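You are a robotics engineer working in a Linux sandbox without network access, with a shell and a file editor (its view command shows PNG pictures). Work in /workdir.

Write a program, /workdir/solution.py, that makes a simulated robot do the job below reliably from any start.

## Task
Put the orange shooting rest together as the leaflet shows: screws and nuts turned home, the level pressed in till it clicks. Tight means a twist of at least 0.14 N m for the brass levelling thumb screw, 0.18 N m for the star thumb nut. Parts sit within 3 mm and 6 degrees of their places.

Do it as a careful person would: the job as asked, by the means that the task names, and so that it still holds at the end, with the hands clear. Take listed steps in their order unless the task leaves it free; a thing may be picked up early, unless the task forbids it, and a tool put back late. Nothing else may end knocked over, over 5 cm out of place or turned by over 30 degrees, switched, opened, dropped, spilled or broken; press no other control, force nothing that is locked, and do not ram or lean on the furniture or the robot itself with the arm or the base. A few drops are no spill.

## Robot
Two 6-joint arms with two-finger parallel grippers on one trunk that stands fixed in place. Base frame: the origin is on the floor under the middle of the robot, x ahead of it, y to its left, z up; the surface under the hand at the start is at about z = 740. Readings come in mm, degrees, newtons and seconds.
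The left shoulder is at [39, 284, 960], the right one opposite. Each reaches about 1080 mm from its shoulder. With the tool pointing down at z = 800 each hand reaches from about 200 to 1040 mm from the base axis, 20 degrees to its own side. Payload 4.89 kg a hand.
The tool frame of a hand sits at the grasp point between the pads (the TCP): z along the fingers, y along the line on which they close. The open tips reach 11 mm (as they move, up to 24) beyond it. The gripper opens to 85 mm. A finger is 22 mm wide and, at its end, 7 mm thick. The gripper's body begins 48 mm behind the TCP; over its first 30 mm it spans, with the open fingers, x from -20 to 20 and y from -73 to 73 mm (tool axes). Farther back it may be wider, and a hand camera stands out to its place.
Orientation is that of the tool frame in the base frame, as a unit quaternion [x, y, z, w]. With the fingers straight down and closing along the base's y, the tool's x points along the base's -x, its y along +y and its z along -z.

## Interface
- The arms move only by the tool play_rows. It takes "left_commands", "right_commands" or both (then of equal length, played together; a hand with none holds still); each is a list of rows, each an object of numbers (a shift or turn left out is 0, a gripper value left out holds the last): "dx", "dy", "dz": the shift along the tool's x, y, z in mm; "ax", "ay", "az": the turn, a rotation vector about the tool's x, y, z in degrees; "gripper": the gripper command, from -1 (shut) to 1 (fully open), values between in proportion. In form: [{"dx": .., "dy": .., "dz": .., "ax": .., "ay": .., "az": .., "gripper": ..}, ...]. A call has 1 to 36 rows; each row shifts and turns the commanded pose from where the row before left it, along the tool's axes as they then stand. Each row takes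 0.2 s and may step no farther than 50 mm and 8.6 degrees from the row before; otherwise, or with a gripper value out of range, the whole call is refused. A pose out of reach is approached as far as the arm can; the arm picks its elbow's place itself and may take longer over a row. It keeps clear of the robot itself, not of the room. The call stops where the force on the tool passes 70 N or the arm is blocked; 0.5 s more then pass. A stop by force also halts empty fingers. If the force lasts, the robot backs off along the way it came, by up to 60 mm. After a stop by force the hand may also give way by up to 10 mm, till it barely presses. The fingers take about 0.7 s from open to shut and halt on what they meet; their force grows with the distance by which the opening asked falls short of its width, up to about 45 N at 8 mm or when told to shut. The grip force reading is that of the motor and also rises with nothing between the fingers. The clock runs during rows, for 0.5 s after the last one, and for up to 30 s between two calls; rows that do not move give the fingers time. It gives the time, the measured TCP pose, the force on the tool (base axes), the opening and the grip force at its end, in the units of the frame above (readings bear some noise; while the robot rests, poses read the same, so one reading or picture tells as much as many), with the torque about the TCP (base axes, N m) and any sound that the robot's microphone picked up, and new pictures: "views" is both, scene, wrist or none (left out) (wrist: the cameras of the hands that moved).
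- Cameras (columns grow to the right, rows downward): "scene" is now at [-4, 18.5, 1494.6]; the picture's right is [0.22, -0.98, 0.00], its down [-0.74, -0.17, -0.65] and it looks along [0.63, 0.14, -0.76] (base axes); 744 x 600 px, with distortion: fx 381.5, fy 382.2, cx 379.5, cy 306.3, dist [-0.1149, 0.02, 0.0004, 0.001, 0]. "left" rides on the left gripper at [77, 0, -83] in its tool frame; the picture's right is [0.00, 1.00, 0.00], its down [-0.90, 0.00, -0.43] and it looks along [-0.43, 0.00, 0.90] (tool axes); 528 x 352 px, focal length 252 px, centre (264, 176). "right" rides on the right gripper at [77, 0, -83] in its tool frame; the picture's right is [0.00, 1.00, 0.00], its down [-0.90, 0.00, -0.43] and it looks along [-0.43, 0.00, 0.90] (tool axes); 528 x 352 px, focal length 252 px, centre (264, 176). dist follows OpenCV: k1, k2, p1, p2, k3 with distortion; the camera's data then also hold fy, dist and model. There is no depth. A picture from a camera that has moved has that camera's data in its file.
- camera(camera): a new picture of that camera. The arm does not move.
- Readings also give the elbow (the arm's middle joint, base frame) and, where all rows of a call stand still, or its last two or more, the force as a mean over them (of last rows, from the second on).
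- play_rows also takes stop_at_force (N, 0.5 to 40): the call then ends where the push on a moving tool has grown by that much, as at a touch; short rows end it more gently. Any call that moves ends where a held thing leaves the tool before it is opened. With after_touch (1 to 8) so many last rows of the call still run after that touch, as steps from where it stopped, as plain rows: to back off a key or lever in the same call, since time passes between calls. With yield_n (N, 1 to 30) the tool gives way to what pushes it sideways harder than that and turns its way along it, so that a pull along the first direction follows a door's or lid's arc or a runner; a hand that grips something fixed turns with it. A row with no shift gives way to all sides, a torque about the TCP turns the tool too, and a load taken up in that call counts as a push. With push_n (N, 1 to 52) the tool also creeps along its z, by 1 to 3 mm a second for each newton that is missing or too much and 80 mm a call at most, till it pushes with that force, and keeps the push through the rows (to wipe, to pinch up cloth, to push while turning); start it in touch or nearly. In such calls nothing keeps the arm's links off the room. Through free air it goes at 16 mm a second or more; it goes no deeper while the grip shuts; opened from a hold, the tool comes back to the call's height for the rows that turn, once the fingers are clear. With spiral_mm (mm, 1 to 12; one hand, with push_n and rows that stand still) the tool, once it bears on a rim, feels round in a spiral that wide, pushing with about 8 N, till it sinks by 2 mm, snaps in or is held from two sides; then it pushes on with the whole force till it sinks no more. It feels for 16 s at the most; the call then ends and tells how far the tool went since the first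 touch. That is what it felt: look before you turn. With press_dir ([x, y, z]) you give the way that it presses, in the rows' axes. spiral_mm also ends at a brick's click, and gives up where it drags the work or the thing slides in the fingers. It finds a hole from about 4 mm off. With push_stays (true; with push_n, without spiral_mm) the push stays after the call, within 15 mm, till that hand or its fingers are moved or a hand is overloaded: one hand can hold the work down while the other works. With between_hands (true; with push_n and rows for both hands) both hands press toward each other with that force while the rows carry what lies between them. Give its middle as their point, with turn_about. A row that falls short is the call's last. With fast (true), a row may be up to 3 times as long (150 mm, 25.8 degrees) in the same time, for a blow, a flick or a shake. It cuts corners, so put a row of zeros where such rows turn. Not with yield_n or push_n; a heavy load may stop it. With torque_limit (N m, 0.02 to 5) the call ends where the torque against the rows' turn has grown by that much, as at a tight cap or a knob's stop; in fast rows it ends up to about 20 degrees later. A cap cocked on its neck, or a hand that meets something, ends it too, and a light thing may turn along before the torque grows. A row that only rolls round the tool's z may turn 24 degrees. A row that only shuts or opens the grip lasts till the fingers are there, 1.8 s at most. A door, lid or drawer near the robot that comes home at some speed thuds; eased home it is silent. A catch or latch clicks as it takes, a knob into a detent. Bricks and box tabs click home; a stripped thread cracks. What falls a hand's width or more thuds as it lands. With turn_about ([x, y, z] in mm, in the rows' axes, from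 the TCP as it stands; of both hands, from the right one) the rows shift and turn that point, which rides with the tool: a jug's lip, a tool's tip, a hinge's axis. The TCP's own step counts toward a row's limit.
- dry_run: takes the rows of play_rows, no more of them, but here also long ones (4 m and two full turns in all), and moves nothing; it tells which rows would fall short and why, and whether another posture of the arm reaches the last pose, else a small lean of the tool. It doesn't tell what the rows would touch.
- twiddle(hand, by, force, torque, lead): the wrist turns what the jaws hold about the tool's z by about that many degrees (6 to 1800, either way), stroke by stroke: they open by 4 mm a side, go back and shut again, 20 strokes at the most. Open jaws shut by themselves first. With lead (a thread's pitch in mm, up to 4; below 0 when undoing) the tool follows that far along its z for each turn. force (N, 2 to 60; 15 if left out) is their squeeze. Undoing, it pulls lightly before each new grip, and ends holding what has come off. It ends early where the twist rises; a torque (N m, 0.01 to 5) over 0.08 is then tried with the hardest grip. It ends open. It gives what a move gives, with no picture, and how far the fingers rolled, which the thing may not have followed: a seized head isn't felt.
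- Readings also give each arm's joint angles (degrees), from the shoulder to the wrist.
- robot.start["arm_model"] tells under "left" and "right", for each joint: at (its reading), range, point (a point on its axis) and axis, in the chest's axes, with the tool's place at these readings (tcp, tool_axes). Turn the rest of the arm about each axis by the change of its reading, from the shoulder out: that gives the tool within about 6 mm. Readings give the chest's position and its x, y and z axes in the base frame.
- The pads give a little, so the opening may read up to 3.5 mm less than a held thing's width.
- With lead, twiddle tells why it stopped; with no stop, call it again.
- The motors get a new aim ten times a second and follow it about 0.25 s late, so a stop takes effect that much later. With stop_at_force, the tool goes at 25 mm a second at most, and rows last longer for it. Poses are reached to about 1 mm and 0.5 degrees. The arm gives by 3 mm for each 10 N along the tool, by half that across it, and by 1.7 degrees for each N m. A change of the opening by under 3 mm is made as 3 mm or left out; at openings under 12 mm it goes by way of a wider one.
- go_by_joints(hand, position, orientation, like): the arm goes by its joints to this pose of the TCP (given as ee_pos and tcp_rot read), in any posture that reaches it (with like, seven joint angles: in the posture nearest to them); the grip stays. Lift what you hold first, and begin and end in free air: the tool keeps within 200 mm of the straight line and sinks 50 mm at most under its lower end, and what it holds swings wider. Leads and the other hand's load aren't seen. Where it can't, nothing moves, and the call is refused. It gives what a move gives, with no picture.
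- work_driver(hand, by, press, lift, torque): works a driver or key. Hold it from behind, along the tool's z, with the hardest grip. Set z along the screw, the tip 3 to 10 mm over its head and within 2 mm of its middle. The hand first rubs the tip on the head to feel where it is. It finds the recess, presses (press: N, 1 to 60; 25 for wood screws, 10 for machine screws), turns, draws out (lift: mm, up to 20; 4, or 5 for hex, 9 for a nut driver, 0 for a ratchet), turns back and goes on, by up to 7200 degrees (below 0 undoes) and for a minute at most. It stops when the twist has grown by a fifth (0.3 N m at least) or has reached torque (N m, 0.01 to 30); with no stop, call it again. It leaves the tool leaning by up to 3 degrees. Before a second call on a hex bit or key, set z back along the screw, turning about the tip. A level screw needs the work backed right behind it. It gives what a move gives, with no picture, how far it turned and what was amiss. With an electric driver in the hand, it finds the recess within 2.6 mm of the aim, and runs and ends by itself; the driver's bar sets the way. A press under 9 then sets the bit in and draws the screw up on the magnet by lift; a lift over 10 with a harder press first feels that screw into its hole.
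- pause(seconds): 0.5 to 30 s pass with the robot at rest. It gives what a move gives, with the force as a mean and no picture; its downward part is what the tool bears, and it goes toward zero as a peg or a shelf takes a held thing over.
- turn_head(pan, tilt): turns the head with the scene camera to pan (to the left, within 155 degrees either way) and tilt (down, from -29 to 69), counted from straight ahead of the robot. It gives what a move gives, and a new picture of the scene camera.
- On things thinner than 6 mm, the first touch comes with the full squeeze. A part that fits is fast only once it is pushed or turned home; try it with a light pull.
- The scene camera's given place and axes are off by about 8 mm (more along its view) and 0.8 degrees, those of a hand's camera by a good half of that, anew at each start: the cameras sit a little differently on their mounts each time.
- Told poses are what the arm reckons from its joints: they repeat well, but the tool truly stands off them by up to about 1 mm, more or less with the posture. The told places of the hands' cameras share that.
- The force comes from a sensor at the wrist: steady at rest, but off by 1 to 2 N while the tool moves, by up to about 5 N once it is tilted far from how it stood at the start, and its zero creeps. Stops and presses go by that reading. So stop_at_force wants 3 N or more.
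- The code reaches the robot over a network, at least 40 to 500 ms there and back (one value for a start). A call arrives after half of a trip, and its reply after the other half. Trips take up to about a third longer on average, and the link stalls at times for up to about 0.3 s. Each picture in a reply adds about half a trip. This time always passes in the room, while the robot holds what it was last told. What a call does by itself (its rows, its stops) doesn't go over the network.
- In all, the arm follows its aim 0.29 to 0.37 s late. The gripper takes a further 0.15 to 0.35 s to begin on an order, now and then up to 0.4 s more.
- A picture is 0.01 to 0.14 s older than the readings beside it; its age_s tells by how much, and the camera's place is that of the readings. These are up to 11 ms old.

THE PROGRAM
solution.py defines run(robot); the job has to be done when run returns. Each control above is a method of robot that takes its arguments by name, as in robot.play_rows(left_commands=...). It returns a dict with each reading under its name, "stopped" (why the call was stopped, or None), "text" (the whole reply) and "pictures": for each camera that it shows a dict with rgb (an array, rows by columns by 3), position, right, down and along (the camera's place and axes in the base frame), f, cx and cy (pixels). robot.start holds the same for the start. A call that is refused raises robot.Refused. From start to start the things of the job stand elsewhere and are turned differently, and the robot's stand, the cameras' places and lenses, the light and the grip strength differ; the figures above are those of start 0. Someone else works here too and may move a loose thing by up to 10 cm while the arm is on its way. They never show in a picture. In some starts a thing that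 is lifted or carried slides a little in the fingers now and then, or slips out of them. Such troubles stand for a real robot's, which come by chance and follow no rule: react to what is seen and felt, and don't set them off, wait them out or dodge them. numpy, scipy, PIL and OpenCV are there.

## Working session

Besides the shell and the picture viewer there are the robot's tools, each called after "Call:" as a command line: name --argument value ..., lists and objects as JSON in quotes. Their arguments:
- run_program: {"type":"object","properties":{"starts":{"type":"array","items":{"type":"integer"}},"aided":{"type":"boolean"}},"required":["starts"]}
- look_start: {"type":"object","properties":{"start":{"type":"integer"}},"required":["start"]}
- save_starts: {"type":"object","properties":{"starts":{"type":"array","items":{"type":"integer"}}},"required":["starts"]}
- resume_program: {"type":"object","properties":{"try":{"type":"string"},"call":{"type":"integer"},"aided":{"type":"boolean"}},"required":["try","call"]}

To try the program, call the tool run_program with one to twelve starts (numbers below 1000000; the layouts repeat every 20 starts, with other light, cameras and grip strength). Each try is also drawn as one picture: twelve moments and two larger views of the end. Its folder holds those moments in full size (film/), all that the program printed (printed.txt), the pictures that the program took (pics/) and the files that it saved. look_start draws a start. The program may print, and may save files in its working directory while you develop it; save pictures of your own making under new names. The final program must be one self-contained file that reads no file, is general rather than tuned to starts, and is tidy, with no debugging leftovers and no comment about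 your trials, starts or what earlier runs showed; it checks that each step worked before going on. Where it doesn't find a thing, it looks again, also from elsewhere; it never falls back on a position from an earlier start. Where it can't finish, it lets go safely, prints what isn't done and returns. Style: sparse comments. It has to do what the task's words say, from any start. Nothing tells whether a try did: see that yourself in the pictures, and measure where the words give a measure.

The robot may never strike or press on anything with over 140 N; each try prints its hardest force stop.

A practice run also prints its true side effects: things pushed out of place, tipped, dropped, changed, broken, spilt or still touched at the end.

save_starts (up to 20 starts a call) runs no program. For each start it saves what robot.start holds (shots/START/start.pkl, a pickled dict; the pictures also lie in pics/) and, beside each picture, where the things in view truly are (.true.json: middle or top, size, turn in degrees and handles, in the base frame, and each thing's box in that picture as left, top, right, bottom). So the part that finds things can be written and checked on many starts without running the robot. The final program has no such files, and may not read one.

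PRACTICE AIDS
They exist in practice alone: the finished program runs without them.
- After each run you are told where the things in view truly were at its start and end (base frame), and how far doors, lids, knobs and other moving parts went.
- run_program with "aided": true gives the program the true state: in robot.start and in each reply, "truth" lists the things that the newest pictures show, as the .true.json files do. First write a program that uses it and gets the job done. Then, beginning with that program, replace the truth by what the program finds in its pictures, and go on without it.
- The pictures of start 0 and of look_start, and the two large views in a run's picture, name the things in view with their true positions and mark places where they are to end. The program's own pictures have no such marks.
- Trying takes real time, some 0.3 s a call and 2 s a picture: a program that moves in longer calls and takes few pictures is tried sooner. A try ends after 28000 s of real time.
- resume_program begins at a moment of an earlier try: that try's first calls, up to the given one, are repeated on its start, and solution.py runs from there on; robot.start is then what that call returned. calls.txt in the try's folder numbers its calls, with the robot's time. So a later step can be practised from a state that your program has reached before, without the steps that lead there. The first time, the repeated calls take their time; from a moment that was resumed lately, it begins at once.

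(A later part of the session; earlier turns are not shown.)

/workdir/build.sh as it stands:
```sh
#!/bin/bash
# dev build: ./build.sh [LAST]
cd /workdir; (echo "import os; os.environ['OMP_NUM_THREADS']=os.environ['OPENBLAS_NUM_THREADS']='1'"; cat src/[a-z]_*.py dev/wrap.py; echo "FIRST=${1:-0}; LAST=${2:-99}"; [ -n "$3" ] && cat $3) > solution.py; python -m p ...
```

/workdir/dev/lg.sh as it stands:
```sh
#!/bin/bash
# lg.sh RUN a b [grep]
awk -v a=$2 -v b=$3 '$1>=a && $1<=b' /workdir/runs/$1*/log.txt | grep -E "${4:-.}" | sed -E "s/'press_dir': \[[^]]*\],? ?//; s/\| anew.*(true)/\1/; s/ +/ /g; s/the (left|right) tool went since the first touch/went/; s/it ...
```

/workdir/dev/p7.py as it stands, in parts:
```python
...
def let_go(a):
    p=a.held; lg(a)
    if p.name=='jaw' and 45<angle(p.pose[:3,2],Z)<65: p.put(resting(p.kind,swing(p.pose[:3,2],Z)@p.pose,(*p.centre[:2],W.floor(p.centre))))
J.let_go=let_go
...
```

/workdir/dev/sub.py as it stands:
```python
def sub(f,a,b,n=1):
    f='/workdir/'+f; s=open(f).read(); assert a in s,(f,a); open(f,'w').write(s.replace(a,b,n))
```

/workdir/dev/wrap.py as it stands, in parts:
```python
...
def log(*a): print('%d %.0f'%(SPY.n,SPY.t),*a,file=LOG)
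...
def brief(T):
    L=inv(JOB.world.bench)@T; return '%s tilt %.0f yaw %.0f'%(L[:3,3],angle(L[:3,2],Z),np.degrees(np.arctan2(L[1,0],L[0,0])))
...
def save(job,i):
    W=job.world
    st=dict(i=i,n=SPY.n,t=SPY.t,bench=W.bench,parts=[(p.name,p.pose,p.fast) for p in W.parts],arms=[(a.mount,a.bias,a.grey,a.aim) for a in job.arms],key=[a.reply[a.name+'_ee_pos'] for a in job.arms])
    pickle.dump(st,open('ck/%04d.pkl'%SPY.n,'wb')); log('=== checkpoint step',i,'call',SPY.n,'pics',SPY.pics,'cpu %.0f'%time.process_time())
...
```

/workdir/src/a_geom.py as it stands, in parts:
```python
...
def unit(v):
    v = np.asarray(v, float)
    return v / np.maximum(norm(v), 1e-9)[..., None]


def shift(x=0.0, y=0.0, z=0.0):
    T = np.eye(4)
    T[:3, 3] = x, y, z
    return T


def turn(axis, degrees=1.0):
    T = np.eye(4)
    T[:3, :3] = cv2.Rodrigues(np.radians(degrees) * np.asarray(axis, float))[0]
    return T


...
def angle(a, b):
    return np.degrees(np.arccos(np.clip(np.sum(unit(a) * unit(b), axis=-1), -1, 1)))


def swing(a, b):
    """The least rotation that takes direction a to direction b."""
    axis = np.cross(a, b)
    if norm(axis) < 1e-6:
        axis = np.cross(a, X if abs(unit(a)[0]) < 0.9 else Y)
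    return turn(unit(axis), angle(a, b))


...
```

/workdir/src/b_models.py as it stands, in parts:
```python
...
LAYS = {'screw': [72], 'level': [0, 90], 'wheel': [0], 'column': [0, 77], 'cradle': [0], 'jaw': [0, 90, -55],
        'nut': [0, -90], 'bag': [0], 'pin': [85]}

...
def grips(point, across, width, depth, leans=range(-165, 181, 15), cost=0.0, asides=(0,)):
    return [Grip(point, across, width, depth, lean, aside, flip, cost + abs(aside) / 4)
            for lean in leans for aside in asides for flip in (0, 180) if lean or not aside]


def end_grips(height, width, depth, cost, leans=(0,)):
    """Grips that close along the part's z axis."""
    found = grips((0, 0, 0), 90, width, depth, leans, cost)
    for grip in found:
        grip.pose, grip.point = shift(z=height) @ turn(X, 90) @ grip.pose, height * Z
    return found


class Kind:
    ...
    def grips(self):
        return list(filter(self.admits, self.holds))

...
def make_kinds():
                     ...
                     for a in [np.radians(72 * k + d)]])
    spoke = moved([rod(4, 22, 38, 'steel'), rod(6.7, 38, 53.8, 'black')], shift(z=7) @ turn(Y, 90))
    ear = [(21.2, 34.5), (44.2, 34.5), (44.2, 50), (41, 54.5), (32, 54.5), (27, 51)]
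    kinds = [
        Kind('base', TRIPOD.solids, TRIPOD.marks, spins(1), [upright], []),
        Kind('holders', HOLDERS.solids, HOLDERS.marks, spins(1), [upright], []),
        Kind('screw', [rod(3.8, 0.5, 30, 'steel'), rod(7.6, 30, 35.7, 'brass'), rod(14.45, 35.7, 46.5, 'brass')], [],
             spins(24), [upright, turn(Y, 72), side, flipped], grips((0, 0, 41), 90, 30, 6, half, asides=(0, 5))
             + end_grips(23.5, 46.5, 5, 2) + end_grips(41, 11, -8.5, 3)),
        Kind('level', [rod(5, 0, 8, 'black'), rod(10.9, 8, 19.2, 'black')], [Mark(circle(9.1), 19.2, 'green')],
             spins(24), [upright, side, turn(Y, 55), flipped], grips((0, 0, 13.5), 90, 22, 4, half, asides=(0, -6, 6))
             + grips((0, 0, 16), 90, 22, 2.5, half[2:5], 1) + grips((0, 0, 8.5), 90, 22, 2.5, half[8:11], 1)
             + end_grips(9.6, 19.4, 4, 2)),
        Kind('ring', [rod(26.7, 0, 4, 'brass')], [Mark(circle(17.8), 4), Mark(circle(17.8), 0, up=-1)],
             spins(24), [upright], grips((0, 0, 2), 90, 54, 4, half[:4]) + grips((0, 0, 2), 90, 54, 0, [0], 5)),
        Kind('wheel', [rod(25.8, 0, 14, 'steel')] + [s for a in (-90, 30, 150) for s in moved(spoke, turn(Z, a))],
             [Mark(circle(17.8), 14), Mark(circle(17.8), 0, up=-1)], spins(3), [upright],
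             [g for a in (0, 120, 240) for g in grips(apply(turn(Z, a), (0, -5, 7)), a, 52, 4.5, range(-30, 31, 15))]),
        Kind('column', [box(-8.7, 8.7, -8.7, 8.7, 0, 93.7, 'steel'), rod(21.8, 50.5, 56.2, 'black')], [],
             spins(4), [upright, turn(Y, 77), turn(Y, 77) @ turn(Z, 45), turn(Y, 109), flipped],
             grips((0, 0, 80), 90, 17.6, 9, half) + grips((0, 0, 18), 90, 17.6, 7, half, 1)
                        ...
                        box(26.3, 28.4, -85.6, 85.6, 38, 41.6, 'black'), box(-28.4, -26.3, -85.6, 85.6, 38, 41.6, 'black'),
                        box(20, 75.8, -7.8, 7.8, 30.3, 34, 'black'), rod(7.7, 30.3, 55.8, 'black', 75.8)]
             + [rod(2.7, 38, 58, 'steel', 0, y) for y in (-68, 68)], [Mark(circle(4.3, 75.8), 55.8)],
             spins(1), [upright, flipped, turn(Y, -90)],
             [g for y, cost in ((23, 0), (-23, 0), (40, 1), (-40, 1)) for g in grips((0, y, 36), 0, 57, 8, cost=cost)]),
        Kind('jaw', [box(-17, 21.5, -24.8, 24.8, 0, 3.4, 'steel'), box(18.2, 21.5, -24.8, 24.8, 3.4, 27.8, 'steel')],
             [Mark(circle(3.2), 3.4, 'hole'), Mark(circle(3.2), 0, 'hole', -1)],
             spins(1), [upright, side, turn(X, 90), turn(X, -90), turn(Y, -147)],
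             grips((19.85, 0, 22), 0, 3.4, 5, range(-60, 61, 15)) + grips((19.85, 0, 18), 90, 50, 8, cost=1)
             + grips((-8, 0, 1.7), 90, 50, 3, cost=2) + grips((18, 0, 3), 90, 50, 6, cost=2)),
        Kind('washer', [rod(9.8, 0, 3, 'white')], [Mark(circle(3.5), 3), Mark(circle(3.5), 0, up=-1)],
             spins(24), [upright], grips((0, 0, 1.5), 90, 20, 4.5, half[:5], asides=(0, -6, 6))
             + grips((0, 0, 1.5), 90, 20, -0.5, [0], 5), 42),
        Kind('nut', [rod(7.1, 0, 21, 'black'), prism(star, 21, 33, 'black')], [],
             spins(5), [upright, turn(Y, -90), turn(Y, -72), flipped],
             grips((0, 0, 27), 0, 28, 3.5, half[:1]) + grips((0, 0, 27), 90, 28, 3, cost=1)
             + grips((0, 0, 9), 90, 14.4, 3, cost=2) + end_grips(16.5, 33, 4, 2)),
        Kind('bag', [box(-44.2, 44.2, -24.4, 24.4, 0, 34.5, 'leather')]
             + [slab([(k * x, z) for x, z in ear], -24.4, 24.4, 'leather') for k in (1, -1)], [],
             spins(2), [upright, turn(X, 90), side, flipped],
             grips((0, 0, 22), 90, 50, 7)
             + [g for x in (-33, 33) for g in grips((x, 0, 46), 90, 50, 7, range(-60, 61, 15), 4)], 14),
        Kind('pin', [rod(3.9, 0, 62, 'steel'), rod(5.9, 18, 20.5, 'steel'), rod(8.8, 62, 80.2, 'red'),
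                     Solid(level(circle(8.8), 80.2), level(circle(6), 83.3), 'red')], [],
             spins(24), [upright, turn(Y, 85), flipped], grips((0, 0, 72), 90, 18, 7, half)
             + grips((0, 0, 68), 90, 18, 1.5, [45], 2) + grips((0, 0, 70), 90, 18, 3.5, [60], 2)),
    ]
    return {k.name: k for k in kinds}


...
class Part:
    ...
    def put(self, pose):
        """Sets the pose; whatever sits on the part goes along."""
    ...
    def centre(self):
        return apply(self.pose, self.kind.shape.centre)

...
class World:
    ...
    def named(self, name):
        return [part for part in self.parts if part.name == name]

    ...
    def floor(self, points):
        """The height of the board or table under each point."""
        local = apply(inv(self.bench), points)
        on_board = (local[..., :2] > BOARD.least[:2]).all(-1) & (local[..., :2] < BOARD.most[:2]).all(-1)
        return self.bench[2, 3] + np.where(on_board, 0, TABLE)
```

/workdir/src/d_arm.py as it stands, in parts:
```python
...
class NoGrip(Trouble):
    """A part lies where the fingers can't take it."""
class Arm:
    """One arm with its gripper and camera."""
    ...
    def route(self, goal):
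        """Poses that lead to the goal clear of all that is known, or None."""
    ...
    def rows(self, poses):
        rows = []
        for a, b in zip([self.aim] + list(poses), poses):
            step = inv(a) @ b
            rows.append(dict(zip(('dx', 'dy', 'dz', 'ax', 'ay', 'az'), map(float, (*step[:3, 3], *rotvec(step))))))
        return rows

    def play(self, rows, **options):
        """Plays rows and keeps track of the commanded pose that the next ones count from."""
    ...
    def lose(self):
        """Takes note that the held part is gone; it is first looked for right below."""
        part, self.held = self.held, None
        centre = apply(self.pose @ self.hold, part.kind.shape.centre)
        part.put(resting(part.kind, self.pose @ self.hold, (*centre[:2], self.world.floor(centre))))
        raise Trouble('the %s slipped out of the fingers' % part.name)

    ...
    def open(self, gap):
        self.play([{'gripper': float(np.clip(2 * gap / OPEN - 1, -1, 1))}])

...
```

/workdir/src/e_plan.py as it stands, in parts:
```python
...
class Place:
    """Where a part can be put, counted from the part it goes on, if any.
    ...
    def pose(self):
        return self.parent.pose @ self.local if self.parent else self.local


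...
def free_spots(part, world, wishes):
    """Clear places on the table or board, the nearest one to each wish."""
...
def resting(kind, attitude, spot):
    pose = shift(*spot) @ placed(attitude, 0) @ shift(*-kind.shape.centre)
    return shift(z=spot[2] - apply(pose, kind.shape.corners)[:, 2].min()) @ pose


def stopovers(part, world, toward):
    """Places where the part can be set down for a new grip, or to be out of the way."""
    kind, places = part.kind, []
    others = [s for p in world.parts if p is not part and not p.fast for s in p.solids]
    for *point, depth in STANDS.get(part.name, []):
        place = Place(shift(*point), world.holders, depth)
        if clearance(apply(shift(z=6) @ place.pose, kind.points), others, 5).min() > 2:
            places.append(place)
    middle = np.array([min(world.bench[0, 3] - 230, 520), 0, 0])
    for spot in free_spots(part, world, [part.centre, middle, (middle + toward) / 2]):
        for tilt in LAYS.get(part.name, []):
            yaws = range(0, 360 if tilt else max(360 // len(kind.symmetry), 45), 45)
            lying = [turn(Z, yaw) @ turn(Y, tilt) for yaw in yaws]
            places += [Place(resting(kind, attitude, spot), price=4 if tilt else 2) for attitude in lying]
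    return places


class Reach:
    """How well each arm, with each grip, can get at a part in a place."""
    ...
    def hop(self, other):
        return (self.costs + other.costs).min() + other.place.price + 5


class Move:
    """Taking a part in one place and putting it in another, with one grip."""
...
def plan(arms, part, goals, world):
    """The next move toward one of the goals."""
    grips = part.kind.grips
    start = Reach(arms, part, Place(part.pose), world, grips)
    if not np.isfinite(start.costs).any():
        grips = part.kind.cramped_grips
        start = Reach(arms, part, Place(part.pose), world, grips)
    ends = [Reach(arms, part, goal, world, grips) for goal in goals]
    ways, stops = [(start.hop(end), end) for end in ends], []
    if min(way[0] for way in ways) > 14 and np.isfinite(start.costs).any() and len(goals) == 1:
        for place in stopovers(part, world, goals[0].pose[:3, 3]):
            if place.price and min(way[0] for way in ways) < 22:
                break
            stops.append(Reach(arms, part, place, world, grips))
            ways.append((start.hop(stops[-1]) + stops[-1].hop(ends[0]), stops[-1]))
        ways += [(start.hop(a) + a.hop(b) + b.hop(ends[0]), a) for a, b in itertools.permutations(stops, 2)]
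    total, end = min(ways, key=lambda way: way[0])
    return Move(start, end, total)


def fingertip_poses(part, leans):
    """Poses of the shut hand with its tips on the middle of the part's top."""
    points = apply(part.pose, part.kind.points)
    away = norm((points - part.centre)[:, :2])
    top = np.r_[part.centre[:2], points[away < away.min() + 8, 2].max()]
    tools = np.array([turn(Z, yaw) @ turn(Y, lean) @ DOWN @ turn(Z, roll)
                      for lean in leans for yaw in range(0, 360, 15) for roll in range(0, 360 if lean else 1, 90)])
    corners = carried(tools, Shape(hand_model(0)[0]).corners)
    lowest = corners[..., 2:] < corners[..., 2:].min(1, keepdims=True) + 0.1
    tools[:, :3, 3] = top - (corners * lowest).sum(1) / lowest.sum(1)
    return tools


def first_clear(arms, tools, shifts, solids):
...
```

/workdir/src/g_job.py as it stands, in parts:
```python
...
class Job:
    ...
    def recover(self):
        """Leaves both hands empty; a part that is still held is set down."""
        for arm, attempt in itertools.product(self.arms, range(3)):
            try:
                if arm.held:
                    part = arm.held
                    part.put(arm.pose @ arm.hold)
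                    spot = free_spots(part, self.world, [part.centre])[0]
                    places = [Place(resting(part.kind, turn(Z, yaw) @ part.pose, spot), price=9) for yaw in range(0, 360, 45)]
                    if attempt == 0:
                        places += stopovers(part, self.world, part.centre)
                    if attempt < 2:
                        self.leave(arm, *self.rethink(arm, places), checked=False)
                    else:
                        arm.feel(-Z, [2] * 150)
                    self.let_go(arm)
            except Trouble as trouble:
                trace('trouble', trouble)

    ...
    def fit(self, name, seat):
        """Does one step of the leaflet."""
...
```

```bash
cd /workdir && cat > /tmp/e.py <<'EOF'
import sys; sys.path.insert(0,'dev')
from sub import sub
m='src/b_models.py'
sub(m,'''def end_grips(height, width, depth, cost, leans=(0,)):''','''def end_grips(point, width, depth, cost, leans=(0,)):''')
sub(m,'''shift(z=height) @ turn(X, 90) @ grip.pose, height * Z''','''shift(*point) @ turn(X, 90) @ grip.pose, np.array(point, float)''')
sub(m,'''+ end_grips(23.5, 46.5, 5, 2) + end_grips(41, 11, -8.5, 3)),''','''+ grips((0, 0, 18), 90, 7.6, 3, half[7:], 4)
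             + end_grips((0, 0, 23.5), 46.5, 5, 2) + end_grips((0, 0, 41), 11, -8.5, 3)),''')
sub(m,'end_grips(9.6, ','end_grips((0, 0, 9.6), ')
sub(m,'end_grips(16.5, ','end_grips((0, 0, 16.5), ')
sub(m,'''range(-60, 61, 15), 4)], 14),''','''range(-60, 61, 15), 4)
                + end_grips((x, 0, 27.2), 54.5, 7, 4, range(-165, 181, 15))], 14),''')
sub(m,"'bag': [0]","'bag': [0, 90]")
sub(m,"3.4, 5, range(-60, 61, 15))","3.4, 5, range(-90, 91, 15))")
p='src/e_plan.py'
sub(p,'''    for spot in free_spots(part, world, [part.centre, middle, (middle + toward) / 2]):
        for tilt in LAYS.get(part.name, []):
            yaws = range(0, 360 if tilt else max(360 // len(kind.symmetry), 45), 45)
            lying = [turn(Z, yaw) @ turn(Y, tilt) for yaw in yaws]
            places += [Place(resting(kind, attitude, spot), price=4 if tilt else 2) for attitude in lying]
    return places
''','''    spots = free_spots(part, world, [part.centre, middle, (middle + toward) / 2])
    for spot, tilt in itertools.product(spots, LAYS.get(part.name, [])):
        span = 360 if tilt else 360 // len(kind.symmetry)
        places += headings(kind, turn(Y, tilt), spot, 4 if tilt else 2, span)
    return places + headings(kind, part.pose, spots[0], 12)
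''')
sub(p,'''def stopovers(''','''def headings(kind, attitude, spot, price=0.0, span=360):
    """Places on a spot with the part in this attitude, turned to all sides."""
    return [Place(resting(kind, turn(Z, yaw) @ attitude, spot), price=price) for yaw in range(0, span, 45)]


def stopovers(''')
sub(p,'''    total, end = min(ways, key=lambda way: way[0])
    return Move(start, end, total)
''','''    total, end = min(ways, key=lambda way: way[0])
    if np.isinf(total) and np.isfinite(start.costs).any():
        return plan_tumble(arms, part, world, [g for g, cost in zip(grips, start.costs.min(0)) if np.isfinite(cost)])
    return Move(start, end, total)


def plan_tumble(arms, part, world, grips):
    """A move that sets the part down as nearly upright as one grip allows, for it to tip over from there."""
    start = Reach(arms, part, Place(part.pose), world, grips)
    spot = free_spots(part, world, [part.centre])[0]
    for tilt in range(15, int(angle(part.pose[:3, 2], Z)) - 20, 15):
        places = [place for axis in (X, -X, Y, -Y) for place in headings(part.kind, turn(axis, tilt), spot)]
        end = min((Reach(arms, part, place, world, grips) for place in places), key=start.hop)
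        if np.isfinite(start.hop(end)):
            return Move(start, end, 100)
    raise NoGrip('there is no way to stand the %s up' % part.name)
''')
g='src/g_job.py'
sub(g,'''                    places = [Place(resting(part.kind, turn(Z, yaw) @ part.pose, spot), price=9) for yaw in range(0, 360, 45)]
''','''                    places = headings(part.kind, part.pose, spot, 9)
''')
sub('dev/p7.py','''    if p.name=='jaw' and 45<angle(p.pose[:3,2],Z)<65: p.put(resting(p.kind,swing(p.pose[:3,2],Z)@p.pose,(*p.centre[:2],W.floor(p.centre))))''','''    t=angle(p.pose[:3,2],Z)
    if 10<t<65 and p.pose[2,3]<W.bench[2,3]+80:
        out[-1]+='@%.0f'%t; A=swing(p.pose[:3,2],Z)@p.pose
        if p.name in('screw','pin'): A=swing(p.pose[:3,2],unit(unit(p.pose[:3,2]*(1,1,0))*3+Z))@p.pose
        p.put(resting(p.kind,A,(*p.centre[:2],W.floor(p.centre))))''')
EOF
python /tmp/e.py; cd dev; (timeout 570 python p7.py 4 5 screw  cradle bag > /tmp/a4.txt 2>&1 &  timeout 570 python p7.py 0 5 jaw nut pin > /tmp/a1.txt 2>&1; wait); cat /tmp/a4.txt /tmp/a1.txt
```

```text
4 screw 0 [1, 1, 1, 1, 1] 2s scr l w30 l15 t15>15
4 screw 1 [1, 1, 1, 1, 1] 2s scr r w30 l30 t42>30
4 screw 2 [2, 2, 2, 2, 1] 7s scr r w30 l45 t45>45
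4 screw 3 [2, 2, 2, 2, 2] 41s scr r w8 l135 t45>45 lay | scr r w30 l60 t30>60
4 cradle 0 [1, 1, 1, 1, 1] 2s cra r w57 l0 t0>0
4 cradle 1 [2, 3, 2, 2, 2] 28s cra r w57 l120 t60>60 lay@60 | cra r w57 l0 t0>0
4 cradle 2 ['X', 'X', 'X', 'X', 'X'] 2s !!drag | !!drag
4 bag 0 [1, 1, 1, 1, 1] 1s bag r w50 l0 t0>0
4 bag 1 [2, 2, 2, 2, 2] 31s bag r w54 l-150 t30>60 lay | bag r w50 l-30 t60>30
4 bag 2 [1, 1, 1, 'X', 1] 2s bag l w50 l-30 t60>30
4 bag 3 [2, 2, 2, 2, 2] 7s bag r w50 l-120 t60>30 lay | bag l w50 l-30 t60>30
0 jaw 0 [1, 1, 1, 1, 1] 1s jaw l w50 l0 t0>0
0 jaw 1 [2, 2, 2, 2, 2] 23s jaw r w50 l-45 t45>30 lay@15 | jaw l w50 l0 t0>0
0 jaw 2 ['X', 2, 2, 2, 2] 3s jaw l w3 l-45 t45>45 lay | jaw l w50 l15 t15>15
0 jaw 3 [3, 2, 3, 2, 'X'] 10s !!drag | !!drag
0 jaw 4 [2, 2, 3, 2, 2] 25s jaw r w50 l90 t57>35 lay@55 | jaw l w50 l0 t0>0
0 nut 0 [1, 1, 1, 1, 1] 1s nut l w28 l0 t0>0
0 nut 1 [2, 2, 3, 2, 2] 6s nut l w28 l60 t30>60 lay | nut l w28 l0 t0>0
0 nut 2 [2, 2, 2, 2, 2] 3s nut r w28 l30 t42>30 lay | nut l w28 l0 t0>0
0 nut 3 [3, 3, 3, 3, 3] 23s nut l w14 l120 t60>30 lay | nut r w28 l60 t30>60 lay | nut l w28 l0 t0>0
0 pin 0 [1, 1, 1, 1, 1] 1s pin l w18 l0 t0>0
0 pin 1 [1, 1, 1, 1, 1] 1s pin r w18 l60 t25>60
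0 pin 2 [3, 3, 2, 3, 3] 60s pin l w18 l165 t15>15 lay | pin r w18 l120 t30>60 lay@60 | pin l w18 l30 t42>30
```

```bash
cd /workdir && cat > dev/x3.py <<'EOF'
def TEST(job):
    W=job.world; rng=np.random.default_rng(int(abs(job.robot.start['pictures']['scene']['position'][0])*1000)%100000); dropped=set()
    travel=Arm.travel
    def dropping(self,goal):
        p=self.held
        if p and id(p) not in dropped:
            dropped.add(id(p)); path=self.route(goal)
            if path is not None and rng.random()<0.8:
                path=list(path[:max(1,int(len(path)*rng.uniform(.1,.85)))])
                while path: self.play(self.rows(path[:36])); path=path[36:]
                log('DROP',p.name,brief(self.pose@self.hold)); self.open(self.grip.opening); self.lose()
        return travel(self,goal)
    Arm.travel=dropping
    for i,(name,seat) in enumerate(job.seats):
        save(job,i)
        try: job.fit(name,seat)
        except Trouble as t:
            log('GAVE UP',name,t); print('gave up',name,t); job.recover()
            if name in('column','cradle'): break
            loose=[p for p in W.named(name) if not p.fast]; lost=[p for p in loose if p.pose is None or id(p) in dropped]; (lost or loose)[0].fast=True
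EOF
./build.sh 0 0 dev/x3.py
```

```text
built
```

Call:
run_program --starts '[52,44,41,47,56,43]' --aided true

```text
start 52: the program ran to its end; ended at 4120 s after 1501 calls; force stops 0; side effects: rest jaw1 was dropped, not set down; rest screw1 was dropped, not set down; rest jaw0 was dropped, not set down; rest wheel was dropped, not set down; rest cradle was dropped, not set down; picture: runs/024_start52/film.png
truly, at the start (base frame, mm): brass thrust ring middle [680.0, 235.0, 764.0], turned -90.0 degrees; height wheel middle [690.0, 355.0, 767.0], turned -90.0 degrees; square column middle [814.0, 189.0, 799.0], turned 39.0 degrees; black bag cradle middle [809.0, -363.0, 783.0], turned 175.0 degrees; red tipped stop pin middle [810.0, 365.0, 798.0], turned -90.0 degrees; steel side jaw middle [479.0, 4.0, 754.0], turned -104.0 degrees; white nylon washer middle [645.0, -365.0, 765.0], turned -90.0 degrees; steel side jaw middle [482.0, -203.0, 754.0], turned 136.0 degrees; white nylon washer middle [590.0, -365.0, 765.0], turned -90.0 degrees; leather sand bag middle [708.0, -201.0, 780.0], turned -166.0 degrees; brass levelling thumb screw middle [500.0, 178.0, 755.0], turned 20.0 degrees; brass levelling thumb screw middle [475.0, 140.0, 751.0], turned -105.0 degrees; brass levelling thumb screw middle [530.0, 123.0, 754.0], turned -166.0 degrees; round spirit level middle [628.0, 180.0, 761.0], turned -94.0 degrees; star thumb nut middle [610.0, 304.0, 768.0], turned -69.0 degrees; star thumb nut middle [512.0, 251.0, 756.0], turned 111.0 degrees
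truly, at the end (base frame, mm): height wheel middle [725.0, 9.0, 819.0], turned -91.0 degrees; square column middle [724.0, 20.0, 823.0], turned 180.0 degrees; black bag cradle middle [752.0, 19.0, 869.0], turned -90.0 degrees; red tipped stop pin middle [801.0, 19.0, 918.0], turned -106.0 degrees; steel side jaw middle [725.0, 84.0, 892.0], turned 90.0 degrees; steel side jaw middle [725.0, -45.0, 892.0], turned -91.0 degrees; leather sand bag middle [725.0, 19.0, 906.0], turned -91.0 degrees; brass levelling thumb screw middle [788.0, 128.0, 777.0], turned -25.0 degrees; brass levelling thumb screw middle [787.0, -89.0, 777.0], turned -53.0 degrees; brass levelling thumb screw middle [600.0, 21.0, 777.0], turned -101.0 degrees; round spirit level middle [650.0, 20.0, 798.0], turned -64.0 degrees; star thumb nut middle [724.0, -48.0, 901.0], turned -129.0 degrees; star thumb nut middle [725.0, 88.0, 898.0], turned 60.0 degrees; patch tin middle [615.0, 640.0, 767.0], turned -90.0 degrees; brass rod guide middle [615.0, 545.0, 767.0], turned -90.0 degrees; red spout cap middle [710.0, 645.0, 772.0], turned -90.0 degrees
gave up washer the washer would not go into its place

start 44: the program ran to its end; ended at 4508 s after 1550 calls; force stops 0; side effects: rest column was dropped, not set down; rest cradle was dropped, not set down; rest jaw0 was dropped, not set down; rest jaw1 was dropped, not set down; picture: runs/024_start44/film.png
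truly, at the start (base frame, mm): brass thrust ring middle [780.0, 185.0, 764.0], turned -90.0 degrees; height wheel middle [790.0, 305.0, 767.0], turned -90.0 degrees; square column middle [900.0, 190.0, 803.0], turned -90.0 degrees; black bag cradle middle [945.0, -397.0, 781.0], turned -58.0 degrees; red tipped stop pin middle [910.0, 315.0, 798.0], turned -90.0 degrees; steel side jaw middle [610.0, -33.0, 754.0], turned 93.0 degrees; white nylon washer middle [745.0, -415.0, 765.0], turned -90.0 degrees; steel side jaw middle [678.0, -481.0, 762.0], turned -157.0 degrees; white nylon washer middle [690.0, -415.0, 765.0], turned -90.0 degrees; leather sand bag middle [869.0, -235.0, 780.0], turned 21.0 degrees; brass levelling thumb screw middle [649.0, 352.0, 767.0], turned 86.0 degrees; brass levelling thumb screw middle [610.0, 252.0, 751.0], turned 95.0 degrees; brass levelling thumb screw middle [662.0, 131.0, 767.0], turned 77.0 degrees; round spirit level middle [592.0, 185.0, 749.0], turned -99.0 degrees; star thumb nut middle [697.0, -187.0, 768.0], turned 73.0 degrees; star thumb nut middle [585.0, 129.0, 756.0], turned -161.0 degrees
truly, at the end (base frame, mm): brass thrust ring middle [824.0, -28.0, 810.0], turned -127.0 degrees; height wheel middle [822.0, -38.0, 819.0], turned -99.0 degrees; square column middle [824.0, -28.0, 823.0], turned 178.0 degrees; black bag cradle middle [851.0, -29.0, 869.0], turned -93.0 degrees; red tipped stop pin middle [926.0, 229.0, 760.0], turned -152.0 degrees; steel side jaw middle [827.0, 37.0, 892.0], turned 88.0 degrees; steel side jaw middle [821.0, -94.0, 892.0], turned -92.0 degrees; leather sand bag middle [824.0, -28.0, 906.0], turned 87.0 degrees; brass levelling thumb screw middle [699.0, -28.0,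 777.0], turned 170.0 degrees; brass levelling thumb screw middle [886.0, -137.0, 777.0], turned 116.0 degrees; brass levelling thumb screw middle [887.0, 80.0, 777.0], turned -81.0 degrees; round spirit level middle [749.0, -28.0, 798.0], turned -112.0 degrees; star thumb nut middle [821.0, -96.0, 901.0], turned 84.0 degrees; star thumb nut middle [827.0, 40.0, 901.0], turned -167.0 degrees; patch tin middle [715.0, 590.0, 767.0], turned -90.0 degrees
gave up pin the pin is nowhere to be seen

start 41: the program ran to its end; ended at 10026 s after 4378 calls; force stops 3, the hardest at 93 N; side effects: none; picture: runs/024_start41/film.png
truly, at the start (base frame, mm): brass thrust ring middle [580.0, 235.0, 764.0], turned -90.0 degrees; height wheel middle [590.0, 355.0, 767.0], turned -90.0 degrees; square column middle [726.0, 182.0, 799.0], turned -96.0 degrees; black bag cradle middle [695.0, -313.0, 782.0], turned 116.0 degrees; red tipped stop pin middle [710.0, 365.0, 798.0], turned -90.0 degrees; steel side jaw middle [413.0, -3.0, 760.0], turned 139.0 degrees; white nylon washer middle [545.0, -365.0, 765.0], turned -90.0 degrees; steel side jaw middle [454.0, -258.0, 766.0], turned 16.0 degrees; white nylon washer middle [490.0, -365.0, 765.0], turned -90.0 degrees; leather sand bag middle [656.0, -144.0, 780.0], turned 179.0 degrees; brass levelling thumb screw middle [418.0, 317.0, 751.0], turned -90.0 degrees; brass levelling thumb screw middle [413.0, 377.0, 751.0], turned -100.0 degrees; brass levelling thumb screw middle [447.0, 155.0, 756.0], turned 106.0 degrees; round spirit level middle [406.0, 206.0, 749.0], turned 158.0 degrees; star thumb nut middle [455.0, 197.0, 768.0], turned -93.0 degrees; star thumb nut middle [430.0,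 -135.0, 756.0], turned 169.0 degrees
truly, at the end (base frame, mm): brass thrust ring middle [620.0, -20.0, 810.0], turned -116.0 degrees; height wheel middle [610.0, -15.0, 819.0], turned 154.0 degrees; square column middle [620.0, -19.0, 823.0], turned -173.0 degrees; black bag cradle middle [647.0, -14.0, 869.0], turned -80.0 degrees; red tipped stop pin middle [709.0, 360.0, 798.0], turned -105.0 degrees; steel side jaw middle [631.0, -83.0, 892.0], turned -81.0 degrees; white nylon washer middle [608.0, 48.0, 883.0], turned 22.0 degrees; steel side jaw middle [609.0, 45.0, 892.0], turned 102.0 degrees; white nylon washer middle [631.0, -85.0, 883.0], turned 46.0 degrees; leather sand bag middle [587.0, 127.0, 777.0], turned 42.0 degrees; brass levelling thumb screw middle [496.0, -29.0, 776.0], turned -179.0 degrees; brass levelling thumb screw middle [691.0, -122.0, 777.0], turned 99.0 degrees; brass levelling thumb screw middle [674.0, 94.0, 777.0], turned 46.0 degrees; round spirit level middle [545.0, -25.0, 798.0], turned -105.0 degrees; star thumb nut middle [465.0, -52.0, 766.0], turned 54.0 degrees; star thumb nut middle [482.0, -142.0, 766.0], turned -97.0 degrees
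gave up nut the nut would not go into its place
gave up nut the nut would not go into its place
gave up bag the bag would not go into its place
gave up pin the pin would not go into its place

start 47: the program ran to its end; ended at 7088 s after 3122 calls; force stops 8, the hardest at 100 N; side effects: none; picture: runs/024_start47/film.png
truly, at the start (base frame, mm): brass thrust ring middle [730.0, 235.0, 764.0], turned -90.0 degrees; height wheel middle [740.0, 355.0, 767.0], turned -90.0 degrees; square column middle [830.0, 182.0, 799.0], turned 1.0 degrees; black bag cradle middle [824.0, -305.0, 775.0], turned -129.0 degrees; red tipped stop pin middle [860.0, 365.0, 798.0], turned -90.0 degrees; steel side jaw middle [656.0, -155.0, 766.0], turned 106.0 degrees; white nylon washer middle [695.0, -365.0, 765.0], turned -90.0 degrees; steel side jaw middle [581.0, -250.0, 762.0], turned 64.0 degrees; white nylon washer middle [640.0, -365.0, 765.0], turned -90.0 degrees; leather sand bag middle [793.0, -158.0, 780.0], turned -3.0 degrees; brass levelling thumb screw middle [561.0, 355.0, 751.0], turned 27.0 degrees; brass levelling thumb screw middle [539.0, 416.0, 751.0], turned -47.0 degrees; brass levelling thumb screw middle [595.0, -53.0, 767.0], turned -161.0 degrees; round spirit level middle [538.0, -25.0, 749.0], turned -35.0 degrees; star thumb nut middle [541.0, 92.0, 756.0], turned 142.0 degrees; star thumb nut middle [538.0, 168.0, 756.0], turned 21.0 degrees
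truly, at the end (base frame, mm): brass thrust ring middle [663.0, -25.0, 807.0], turned -170.0 degrees; height wheel middle [674.0, -25.0, 817.0], turned -4.0 degrees; square column middle [662.0, -24.0, 820.0], turned -126.0 degrees; black bag cradle middle [682.0, -39.0, 868.0], turned -126.0 degrees; red tipped stop pin middle [838.0, 22.0, 793.0], turned -50.0 degrees; steel side jaw middle [620.0, -74.0, 889.0], turned -126.0 degrees; white nylon washer middle [613.0, -379.0, 761.0], turned 19.0 degrees; steel side jaw middle [697.0, 31.0, 889.0], turned 54.0 degrees; white nylon washer middle [477.0, 21.0, 749.0], turned -46.0 degrees; leather sand bag middle [674.0, -199.0, 780.0], turned 0.0 degrees; brass levelling thumb screw middle [652.0, -150.0, 777.0], turned 75.0 degrees; brass levelling thumb screw middle [922.0, -48.0, 767.0], turned -19.0 degrees; round spirit level middle [603.0, 19.0, 791.0], turned -68.0 degrees; star thumb nut middle [618.0, -77.0, 896.0], turned 133.0 degrees; star thumb nut middle [698.0, 33.0, 896.0], turned -43.0 degrees; patch tin middle [665.0, 640.0, 767.0], turned -90.0 degrees
gave up screw the screw is nowhere to be seen
gave up washer the washer would not go into its place
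gave up washer the washer is nowhere to be seen
gave up nut the nut is nowhere to be seen
gave up bag the bag would not go into its place
gave up pin the pin is nowhere to be seen

start 56: the program ran to its end; ended at 4842 s after 1917 calls; force stops 0; side effects: none; picture: runs/024_start56/film.png
truly, at the start (base frame, mm): brass thrust ring middle [730.0, 335.0, 764.0], turned -90.0 degrees; height wheel middle [740.0, 455.0, 767.0], turned -90.0 degrees; square column middle [873.0, 292.0, 799.0], turned -96.0 degrees; black bag cradle middle [793.0, -230.0, 787.0], turned 88.0 degrees; steel side jaw middle [630.0, -102.0, 766.0], turned 31.0 degrees; white nylon washer middle [695.0, -265.0, 765.0], turned -90.0 degrees; steel side jaw middle [596.0, -177.0, 766.0], turned -164.0 degrees; white nylon washer middle [640.0, -265.0, 765.0], turned -90.0 degrees; leather sand bag middle [770.0, -67.0, 780.0], turned -90.0 degrees; brass levelling thumb screw middle [583.0, 410.0, 755.0], turned -146.0 degrees; brass levelling thumb screw middle [544.0, 519.0, 751.0], turned -134.0 degrees; brass levelling thumb screw middle [561.0, 142.0, 755.0], turned 97.0 degrees; round spirit level middle [539.0, 259.0, 749.0], turned 50.0 degrees; star thumb nut middle [532.0, 320.0, 756.0], turned -29.0 degrees; star thumb nut middle [530.0, -19.0, 756.0], turned -173.0 degrees; grey work board middle [750.0, 120.0, 773.0], turned -90.0 degrees
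truly, at the end (base frame, mm): brass thrust ring middle [785.0, 131.0, 810.0], turned -45.0 degrees; height wheel middle [784.0, 121.0, 819.0], turned -96.0 degrees; square column middle [785.0, 132.0, 823.0], turned 176.0 degrees; black bag cradle middle [812.0, 130.0, 869.0], turned -94.0 degrees; red tipped stop pin middle [913.0, 62.0, 750.0], turned 170.0 degrees; steel side jaw middle [780.0, 67.0, 892.0], turned -95.0 degrees; white nylon washer middle [786.0, -6.0, 753.0], turned -16.0 degrees; steel side jaw middle [790.0, 197.0, 892.0], turned 85.0 degrees; leather sand bag middle [886.0, 147.0, 780.0], turned -71.0 degrees; brass levelling thumb screw middle [839.0, 19.0, 777.0], turned 61.0 degrees; brass levelling thumb screw middle [855.0, 235.0, 777.0], turned -152.0 degrees; brass levelling thumb screw middle [660.0, 141.0, 777.0], turned -180.0 degrees; round spirit level middle [710.0, 137.0, 798.0], turned -140.0 degrees; star thumb nut middle [790.0, 199.0, 901.0], turned -27.0 degrees; star thumb nut middle [779.0, 64.0, 898.0], turned 165.0 degrees; patch tin middle [665.0, 740.0, 767.0], turned -90.0 degrees
gave up washer the washer would not go into its place
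gave up pin the pin would not go into its place

start 43: the program ran to its end; ended at 11814 s after 5593 calls; force stops 1, the hardest at 70 N; side effects: none; picture: runs/024_start43/film.png
truly, at the start (base frame, mm): brass thrust ring middle [630.0, 285.0, 764.0], turned -90.0 degrees; height wheel middle [640.0, 405.0, 767.0], turned -90.0 degrees; square column middle [734.0, 242.0, 799.0], turned -17.0 degrees; black bag cradle middle [782.0, -318.0, 781.0], turned -147.0 degrees; red tipped stop pin middle [760.0, 415.0, 798.0], turned -90.0 degrees; steel side jaw middle [589.0, -251.0, 766.0], turned -121.0 degrees; white nylon washer middle [595.0, -315.0, 765.0], turned -90.0 degrees; steel side jaw middle [470.0, -63.0, 761.0], turned 148.0 degrees; white nylon washer middle [540.0, -315.0, 765.0], turned -90.0 degrees; leather sand bag middle [725.0, -110.0, 780.0], turned 0.0 degrees; brass levelling thumb screw middle [544.0, 281.0, 767.0], turned -65.0 degrees; brass levelling thumb screw middle [436.0, 119.0, 751.0], turned -91.0 degrees; brass levelling thumb screw middle [433.0, 415.0, 751.0], turned -99.0 degrees; round spirit level middle [453.0, 186.0, 749.0], turned -51.0 degrees; star thumb nut middle [442.0, 46.0, 756.0], turned -135.0 degrees; star thumb nut middle [496.0, -161.0, 768.0], turned 130.0 degrees
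truly, at the end (base frame, mm): brass thrust ring middle [680.0, 71.0, 810.0], turned -134.0 degrees; height wheel middle [681.0, 61.0, 819.0], turned -89.0 degrees; square column middle [680.0, 72.0, 823.0], turned 93.0 degrees; black bag cradle middle [707.0, 74.0, 869.0], turned -85.0 degrees; red tipped stop pin middle [815.0, 274.0, 755.0], turned -35.0 degrees; steel side jaw middle [686.0, 7.0, 892.0], turned -85.0 degrees; white nylon washer middle [680.0, -330.0, 753.0], turned 73.0 degrees; steel side jaw middle [673.0, 136.0, 892.0], turned 95.0 degrees; white nylon washer middle [689.0, 60.0, 879.0], turned -31.0 degrees; leather sand bag middle [669.0, -96.0, 780.0], turned -2.0 degrees; brass levelling thumb screw middle [555.0, 69.0, 777.0], turned 80.0 degrees; brass levelling thumb screw middle [740.0, 181.0, 777.0], turned -55.0 degrees; brass levelling thumb screw middle [744.0, -35.0, 777.0], turned -113.0 degrees; round spirit level middle [605.0, 70.0, 798.0], turned -103.0 degrees; star thumb nut middle [421.0, 425.0, 752.0], turned 141.0 degrees; star thumb nut middle [593.0, -73.0, 766.0], turned -177.0 degrees
gave up washer the washer would not go into its place
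gave up washer the washer is nowhere to be seen
gave up nut the nut would not go into its place
gave up nut the nut would not go into its place
gave up bag the bag would not go into its place
gave up pin the pin would not go into its place
```

```bash
cd /workdir; for s in 52 44 56; do echo "== $s"; grep -E "DROP|TROUBLE|GAVE|drag |force on the tool passe" runs/024_start$s/log.txt | grep -v "slipped out" | awk '{k=$0; sub(/^[0-9]+ [0-9]+ /,"",k); if(k!=p) print $0; p=k}' | sed -E 's/ +/ /g; s/ tilt.*//' | cut -c1-90 | awk '{$2=""; printf "%s; ", $0} END {print ""}'; done
```

```text
== 52
122  DROP column [ 77.8 212.1 103.4]; 166  DROP screw [-70. 31.1 123.5]; 272  DROP screw [-314.3 -107.6 49.7]; 342  DROP level [-84.4 109.7 92.4]; 393  DROP ring [-43.6 215.1 66.6]; 445  DROP wheel [ -2.7 251.8 122.1]; 536  DROP cradle [ 83.1 -355.8 170.2]; 592  DROP jaw [-66.8 42.8 198.3]; 617  DROP jaw [-162.8 -163.4 173.7]; 661  DROP bag [ -64.7 -210.6 115.2]; 941  DROP washer [ 15.2 -80. 214.5]; 967  DROP washer [ 25.1 -93.5 207.2]; 979  TROUBLE the washer can be neither gripped nor dragged; 1069  GAVE UP washer the washer would not go into its place; 1194  DROP nut [ 2.1 7. 202.9]; 1232  TROUBLE the nut can be neither gripped nor dragged; 
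== 44
86  DROP screw [-18.9 131.5 62.2]; 347  DROP ring [-18.8 163.8 122.4]; 403  DROP wheel [ 9.3 39.1 120.9]; 495  DROP column [ 15.2 36.5 123.9]; 585  DROP cradle [ 31.8 -66.5 168.5]; 799  DROP jaw [ -42.6 -252.5 188.7]; 827  DROP bag [ 32.3 -203.9 60.2]; 854  DROP jaw [-213.1 -2.2 174.6]; 903  TROUBLE the jaw is not where it was; 1012  DROP washer [ -25.9 -295.9 199.7]; 1037  DROP washer [ -17.4 -193.6 199.5]; 1305  DROP pin [ 97. 293.9 193.7]; 1437  TROUBLE the pin is nowhere to be seen; 1549  GAVE UP pin the pin is nowhere to be seen; 
== 56
65  DROP screw [-29. 273.8 38.2]; 182  DROP screw [-262.6 7.9 54.1]; 212  TROUBLE the screw did not go in; 291  DROP level [-188.7 111.1 97.5]; 393  DROP ring [ -2.1 58.4 120.9]; 456  DROP wheel [ -8.7 261. 121.2]; 506  DROP column [100.6 172.4 50.1]; 562  DROP cradle [ 48.3 -329.5 165.7]; 576  drag cradle right [60.3 0. 0. ] 0.0; 821  drag cradle right [100.4 0. 0. ] 0.0; 905  DROP jaw [ -9.3 33. 195.4]; 934  DROP jaw [-175.1 -303.1 85.4]; 1071  DROP washer [ 7.9 -124.5 201.9]; 1083  TROUBLE the washer can be neither gripped nor dragged; 1183  GAVE UP washer the washer would not go into its place; 1199  DROP nut [-237.4 -143. 118. ]; 1224  DROP nut [-107.3 146.9 174.3]; 1369  DROP bag [ 9.8 -85.2 204.4]; 1447  TROUBLE the bag is not where it was; 1499  DROP pin [102.7 174.2 191.4]; 1602  TROUBLE the pin is not where it was; 1672  TROUBLE no clear way for the left arm; 1740  TROUBLE the pin can be neither gripped nor dragged; 1916  GAVE UP pin the pin would not go into its place; 
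```

```bash
cd /workdir && W=170 dev/lg.sh 024_start52 967 990 "study|TROUBLE|MOVE" | head -5;  W=170 dev/lg.sh 024_start52 1194 1330 "study|TROUBLE|MOVE|drag" | head -12; echo; W=170 dev/lg.sh 024_start56 1071 1090 "study|TROUBLE|MOVE" | head -4; echo; W=170 dev/lg.sh 024_start44 1305 1440 "study|TROUBLE|MOVE" | head -14; echo;  W=170 dev/lg.sh 024_start56 1499 1760 "study pin|TROUBLE|MOVE|drag" | head -24
```

```text
968 2556 TROUBLE the washer slipped out of the fingers
979 2576 study washer kept -50 -0.24 [ 23.9 -92. 0. ] tilt 1 yaw 0 true d[-4.4 4.7 1.3] tilt 0/1 yaw 11
979 2576 TROUBLE the washer can be neither gripped nor dragged
989 2598 study washer kept 109 0.54 [ 28.1 -97. -0.8] tilt 5 yaw 0 true d[-0.4 -0.3 0.4] tilt 0/5 yaw 11
989 2598 TROUBLE the washer can be neither gripped nor dragged
1195 3312 TROUBLE the nut slipped out of the fingers
1206 3335 study nut kept 0 0.00 [2.1 7.1 0.2] tilt 2 yaw -47 true d[ 0.1 -1.1 -124.6] tilt 0/2 yaw -112
1208 3339 study nut kept 0 0.00 [2.1 7.1 0.2] tilt 2 yaw -47 true d[ 0.1 -1.1 -124.6] tilt 0/2 yaw -112
1218 3357 study nut kept 109 0.27 [ 3.3 5.5 125.6] tilt 1 yaw -57 true d[ 0.9 -2.5 0.8] tilt 0/1 yaw -112
1220 3360 study nut kept 155 0.27 [ 3.3 5.5 125.6] tilt 0 yaw -55 true d[ 0.8 -2.7 0.9] tilt 0/0 yaw -112
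1224 3368 study nut kept -56 -0.76 [ 33.3 -69.2 102.3] tilt 64 yaw 6 true d[ 15.6 -76.4 -30.7] tilt 0/64 yaw -112
1226 3372 study nut kept -29 -0.48 [ 31. -67.7 98. ] tilt 64 yaw 6 true d[ 13.4 -74.8 -34.9] tilt 0/64 yaw -112
1230 3382 study nut kept -69 -0.36 [ 12.9 60.1 115.4] tilt 72 yaw 81 true d[ 8.4 -23. -23.6] tilt 0/72 yaw 60
1232 3384 study nut kept -119 -0.39 [ 14.1 59.1 114.4] tilt 72 yaw 80 true d[ 9.2 -23.9 -24.6] tilt 0/72 yaw 60
1232 3384 TROUBLE the nut can be neither gripped nor dragged
1242 3409 study nut kept -138 -0.54 [ 19.8 -69.3 76.3] tilt 30 yaw -139 true d[ 7.5 -78.2 -51.2] tilt 0/30 yaw -112
1244 3411 study nut kept -222 -0.48 [ 18.7 -69.9 74.4] tilt 31 yaw -140 true d[ 6.3 -78.8 -53.1] tilt 0/31 yaw -112

1072 2676 TROUBLE the washer slipped out of the fingers
1083 2701 study washer kept 142 0.80 [ 10.4 -126.6 0.8] tilt 1 yaw 0 true d[ 0.1 -1.2 1.8] tilt 0/1 yaw -16
1083 2701 TROUBLE the washer can be neither gripped nor dragged

1306 3980 TROUBLE the pin slipped out of the fingers
1317 3999 study pin kept -278 -0.51 [ 95.9 295.2 1. ] tilt 0 yaw 0 true d[-4.4 35.7 35.1] tilt 87/0 yaw -152
1327 4019 study pin kept 53 0.09 [ 98.4 300.4 5.1] tilt 85 yaw -65 true d[ 2.4 -0.4 1.2] tilt 87/85 yaw -152
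1329 4023 study pin kept 130 0.14 [ 98.3 300.5 5.3] tilt 85 yaw -64 true d[ 2.5 -0.3 1.1] tilt 87/85 yaw -152
1363 4097 study pin kept 88 0.16 [ 93.5 297.2 3.3] tilt 87 yaw -145 true d[ 0.1 -3.3 -2.4] tilt 87/87 yaw -152
1365 4100 study pin kept 132 0.15 [ 93.4 298. 3.8] tilt 88 yaw -147 true d[-0.1 -2.6 -2.1] tilt 87/88 yaw -152
1399 4176 study pin kept -13 -0.02 [ 99.6 299.4 4. ] tilt 84 yaw -89 true d[ 2.9 -1.4 0.6] tilt 87/84 yaw -152
1401 4180 study pin kept 60 0.07 [ 99.2 300.2 4.9] tilt 85 yaw -90 true d[ 2.8 -0.6 0.9] tilt 87/85 yaw -152
1435 4255 study pin kept -8 -0.01 [ 92.5 300.5 -1. ] tilt 82 yaw -103 true d[ 0.1 0.4 -3.2] tilt 87/82 yaw -152
1437 4260 study pin kept 87 0.10 [ 92.5 299.7 -0.3] tilt 81 yaw -100 true d[ 0.2 -0.3 -1.5] tilt 87/81 yaw -152
1437 4260 TROUBLE the pin is nowhere to be seen

1500 4080 TROUBLE the pin slipped out of the fingers
1511 4098 study pin kept -248 -0.55 [100.7 175.3 1.8] tilt 1 yaw -0 true d[16.1 -5.9 36. ] tilt 87/1 yaw -90
1513 4101 study pin kept -366 -0.51 [102.1 172.9 1.2] tilt 1 yaw 0 true d[17.5 -7.8 35.4] tilt 87/1 yaw -90
1523 4116 study pin kept 179 0.30 [ 45.4 176.6 1.1] tilt 83 yaw -21 true d[ 1.6 -1.9 -1.4] tilt 87/83 yaw -90
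1525 4120 study pin kept 248 0.28 [ 45.4 176.3 1.4] tilt 83 yaw -21 true d[ 1.6 -1.9 -1.2] tilt 87/83 yaw -90
1561 4182 study pin kept 141 0.23 [ 45.6 175.5 -3.2] tilt 78 yaw 3 true d[ 1.1 -2.1 -2.1] tilt 87/78 yaw -90
1563 4185 study pin kept 233 0.27 [ 46. 175.5 -3.8] tilt 78 yaw 3 true d[ 1.5 -2.2 -2.8] tilt 87/78 yaw -90
1597 4245 study pin kept 148 0.23 [ 44.9 173.5 4.1] tilt 85 yaw 16 true d[ 1. -2.7 0.5] tilt 87/85 yaw -90
1599 4248 study pin kept 221 0.24 [ 45. 173.6 4. ] tilt 85 yaw 16 true d[ 1.1 -2.9 0.4] tilt 87/85 yaw -90
1599 4248 MOVE pin left w 18 lean 75 tilt 8>10 from [ 45.5 179.6 1.5] tilt 83 yaw 1 to [-315.9 -140. -7.7] tilt 85 yaw 0 
1602 4256 TROUBLE the pin is not where it was
1613 4276 study pin kept 132 0.22 [ 45.2 179.6 1.1] tilt 83 yaw -0 true d[ 1.4 -0.8 -1.2] tilt 87/83 yaw -90
1615 4280 study pin kept 244 0.27 [ 45.3 176.3 1.4] tilt 83 yaw 3 true d[ 1.5 -2. -1. ] tilt 87/83 yaw -90
1625 4294 study pin kept 167 0.27 [ 44.8 175.6 3. ] tilt 84 yaw -7 true d[ 0.9 -1.8 0.3] tilt 87/84 yaw -90
1627 4298 study pin kept 248 0.27 [ 45.1 175.3 2.2] tilt 84 yaw -7 true d[ 1.2 -2.1 -0.5] tilt 87/83 yaw -90
1661 4357 study pin kept 142 0.23 [ 44.8 173.3 4.1] tilt 85 yaw -21 true d[ 0.9 -2.8 0.5] tilt 87/85 yaw -90
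1663 4361 study pin kept 226 0.25 [ 44.9 173.5 4. ] tilt 85 yaw -21 true d[ 1. -3. 0.4] tilt 87/85 yaw -90
1663 4361 MOVE pin left w 18 lean 75 tilt 8>10 from [ 45.5 177.7 0.8] tilt 83 yaw 3 to [-299.6 -100.5 -7.7] tilt 85 yaw -45 
1672 4384 TROUBLE no clear way for the left arm
1690 4424 study pin kept 347 0.53 [-317.3 140.7 -7.6] tilt 86 yaw 1 true d[ 0.1 -0.1 0.2] tilt 87/86 yaw -93
1690 4424 MOVE pin left w 18 lean 60 tilt 26>58 from [-317.3 140.7 -7.6] tilt 86 yaw -1 to [ 75.4 -0. 121.9] tilt 2 yaw 0 
1724 4495 study pin kept -169 -0.49 [86.8 1.6 86.2] tilt 3 yaw 0 true d[ 5.3 18.4 120.3] tilt 87/3 yaw 154
1734 4510 study pin kept 65 0.18 [104.6 16.1 1.7] tilt 86 yaw -84 true d[ 2.4 -1.2 -3. ] tilt 87/86 yaw 154
1740 4525 TROUBLE the pin can be neither gripped nor dragged
```

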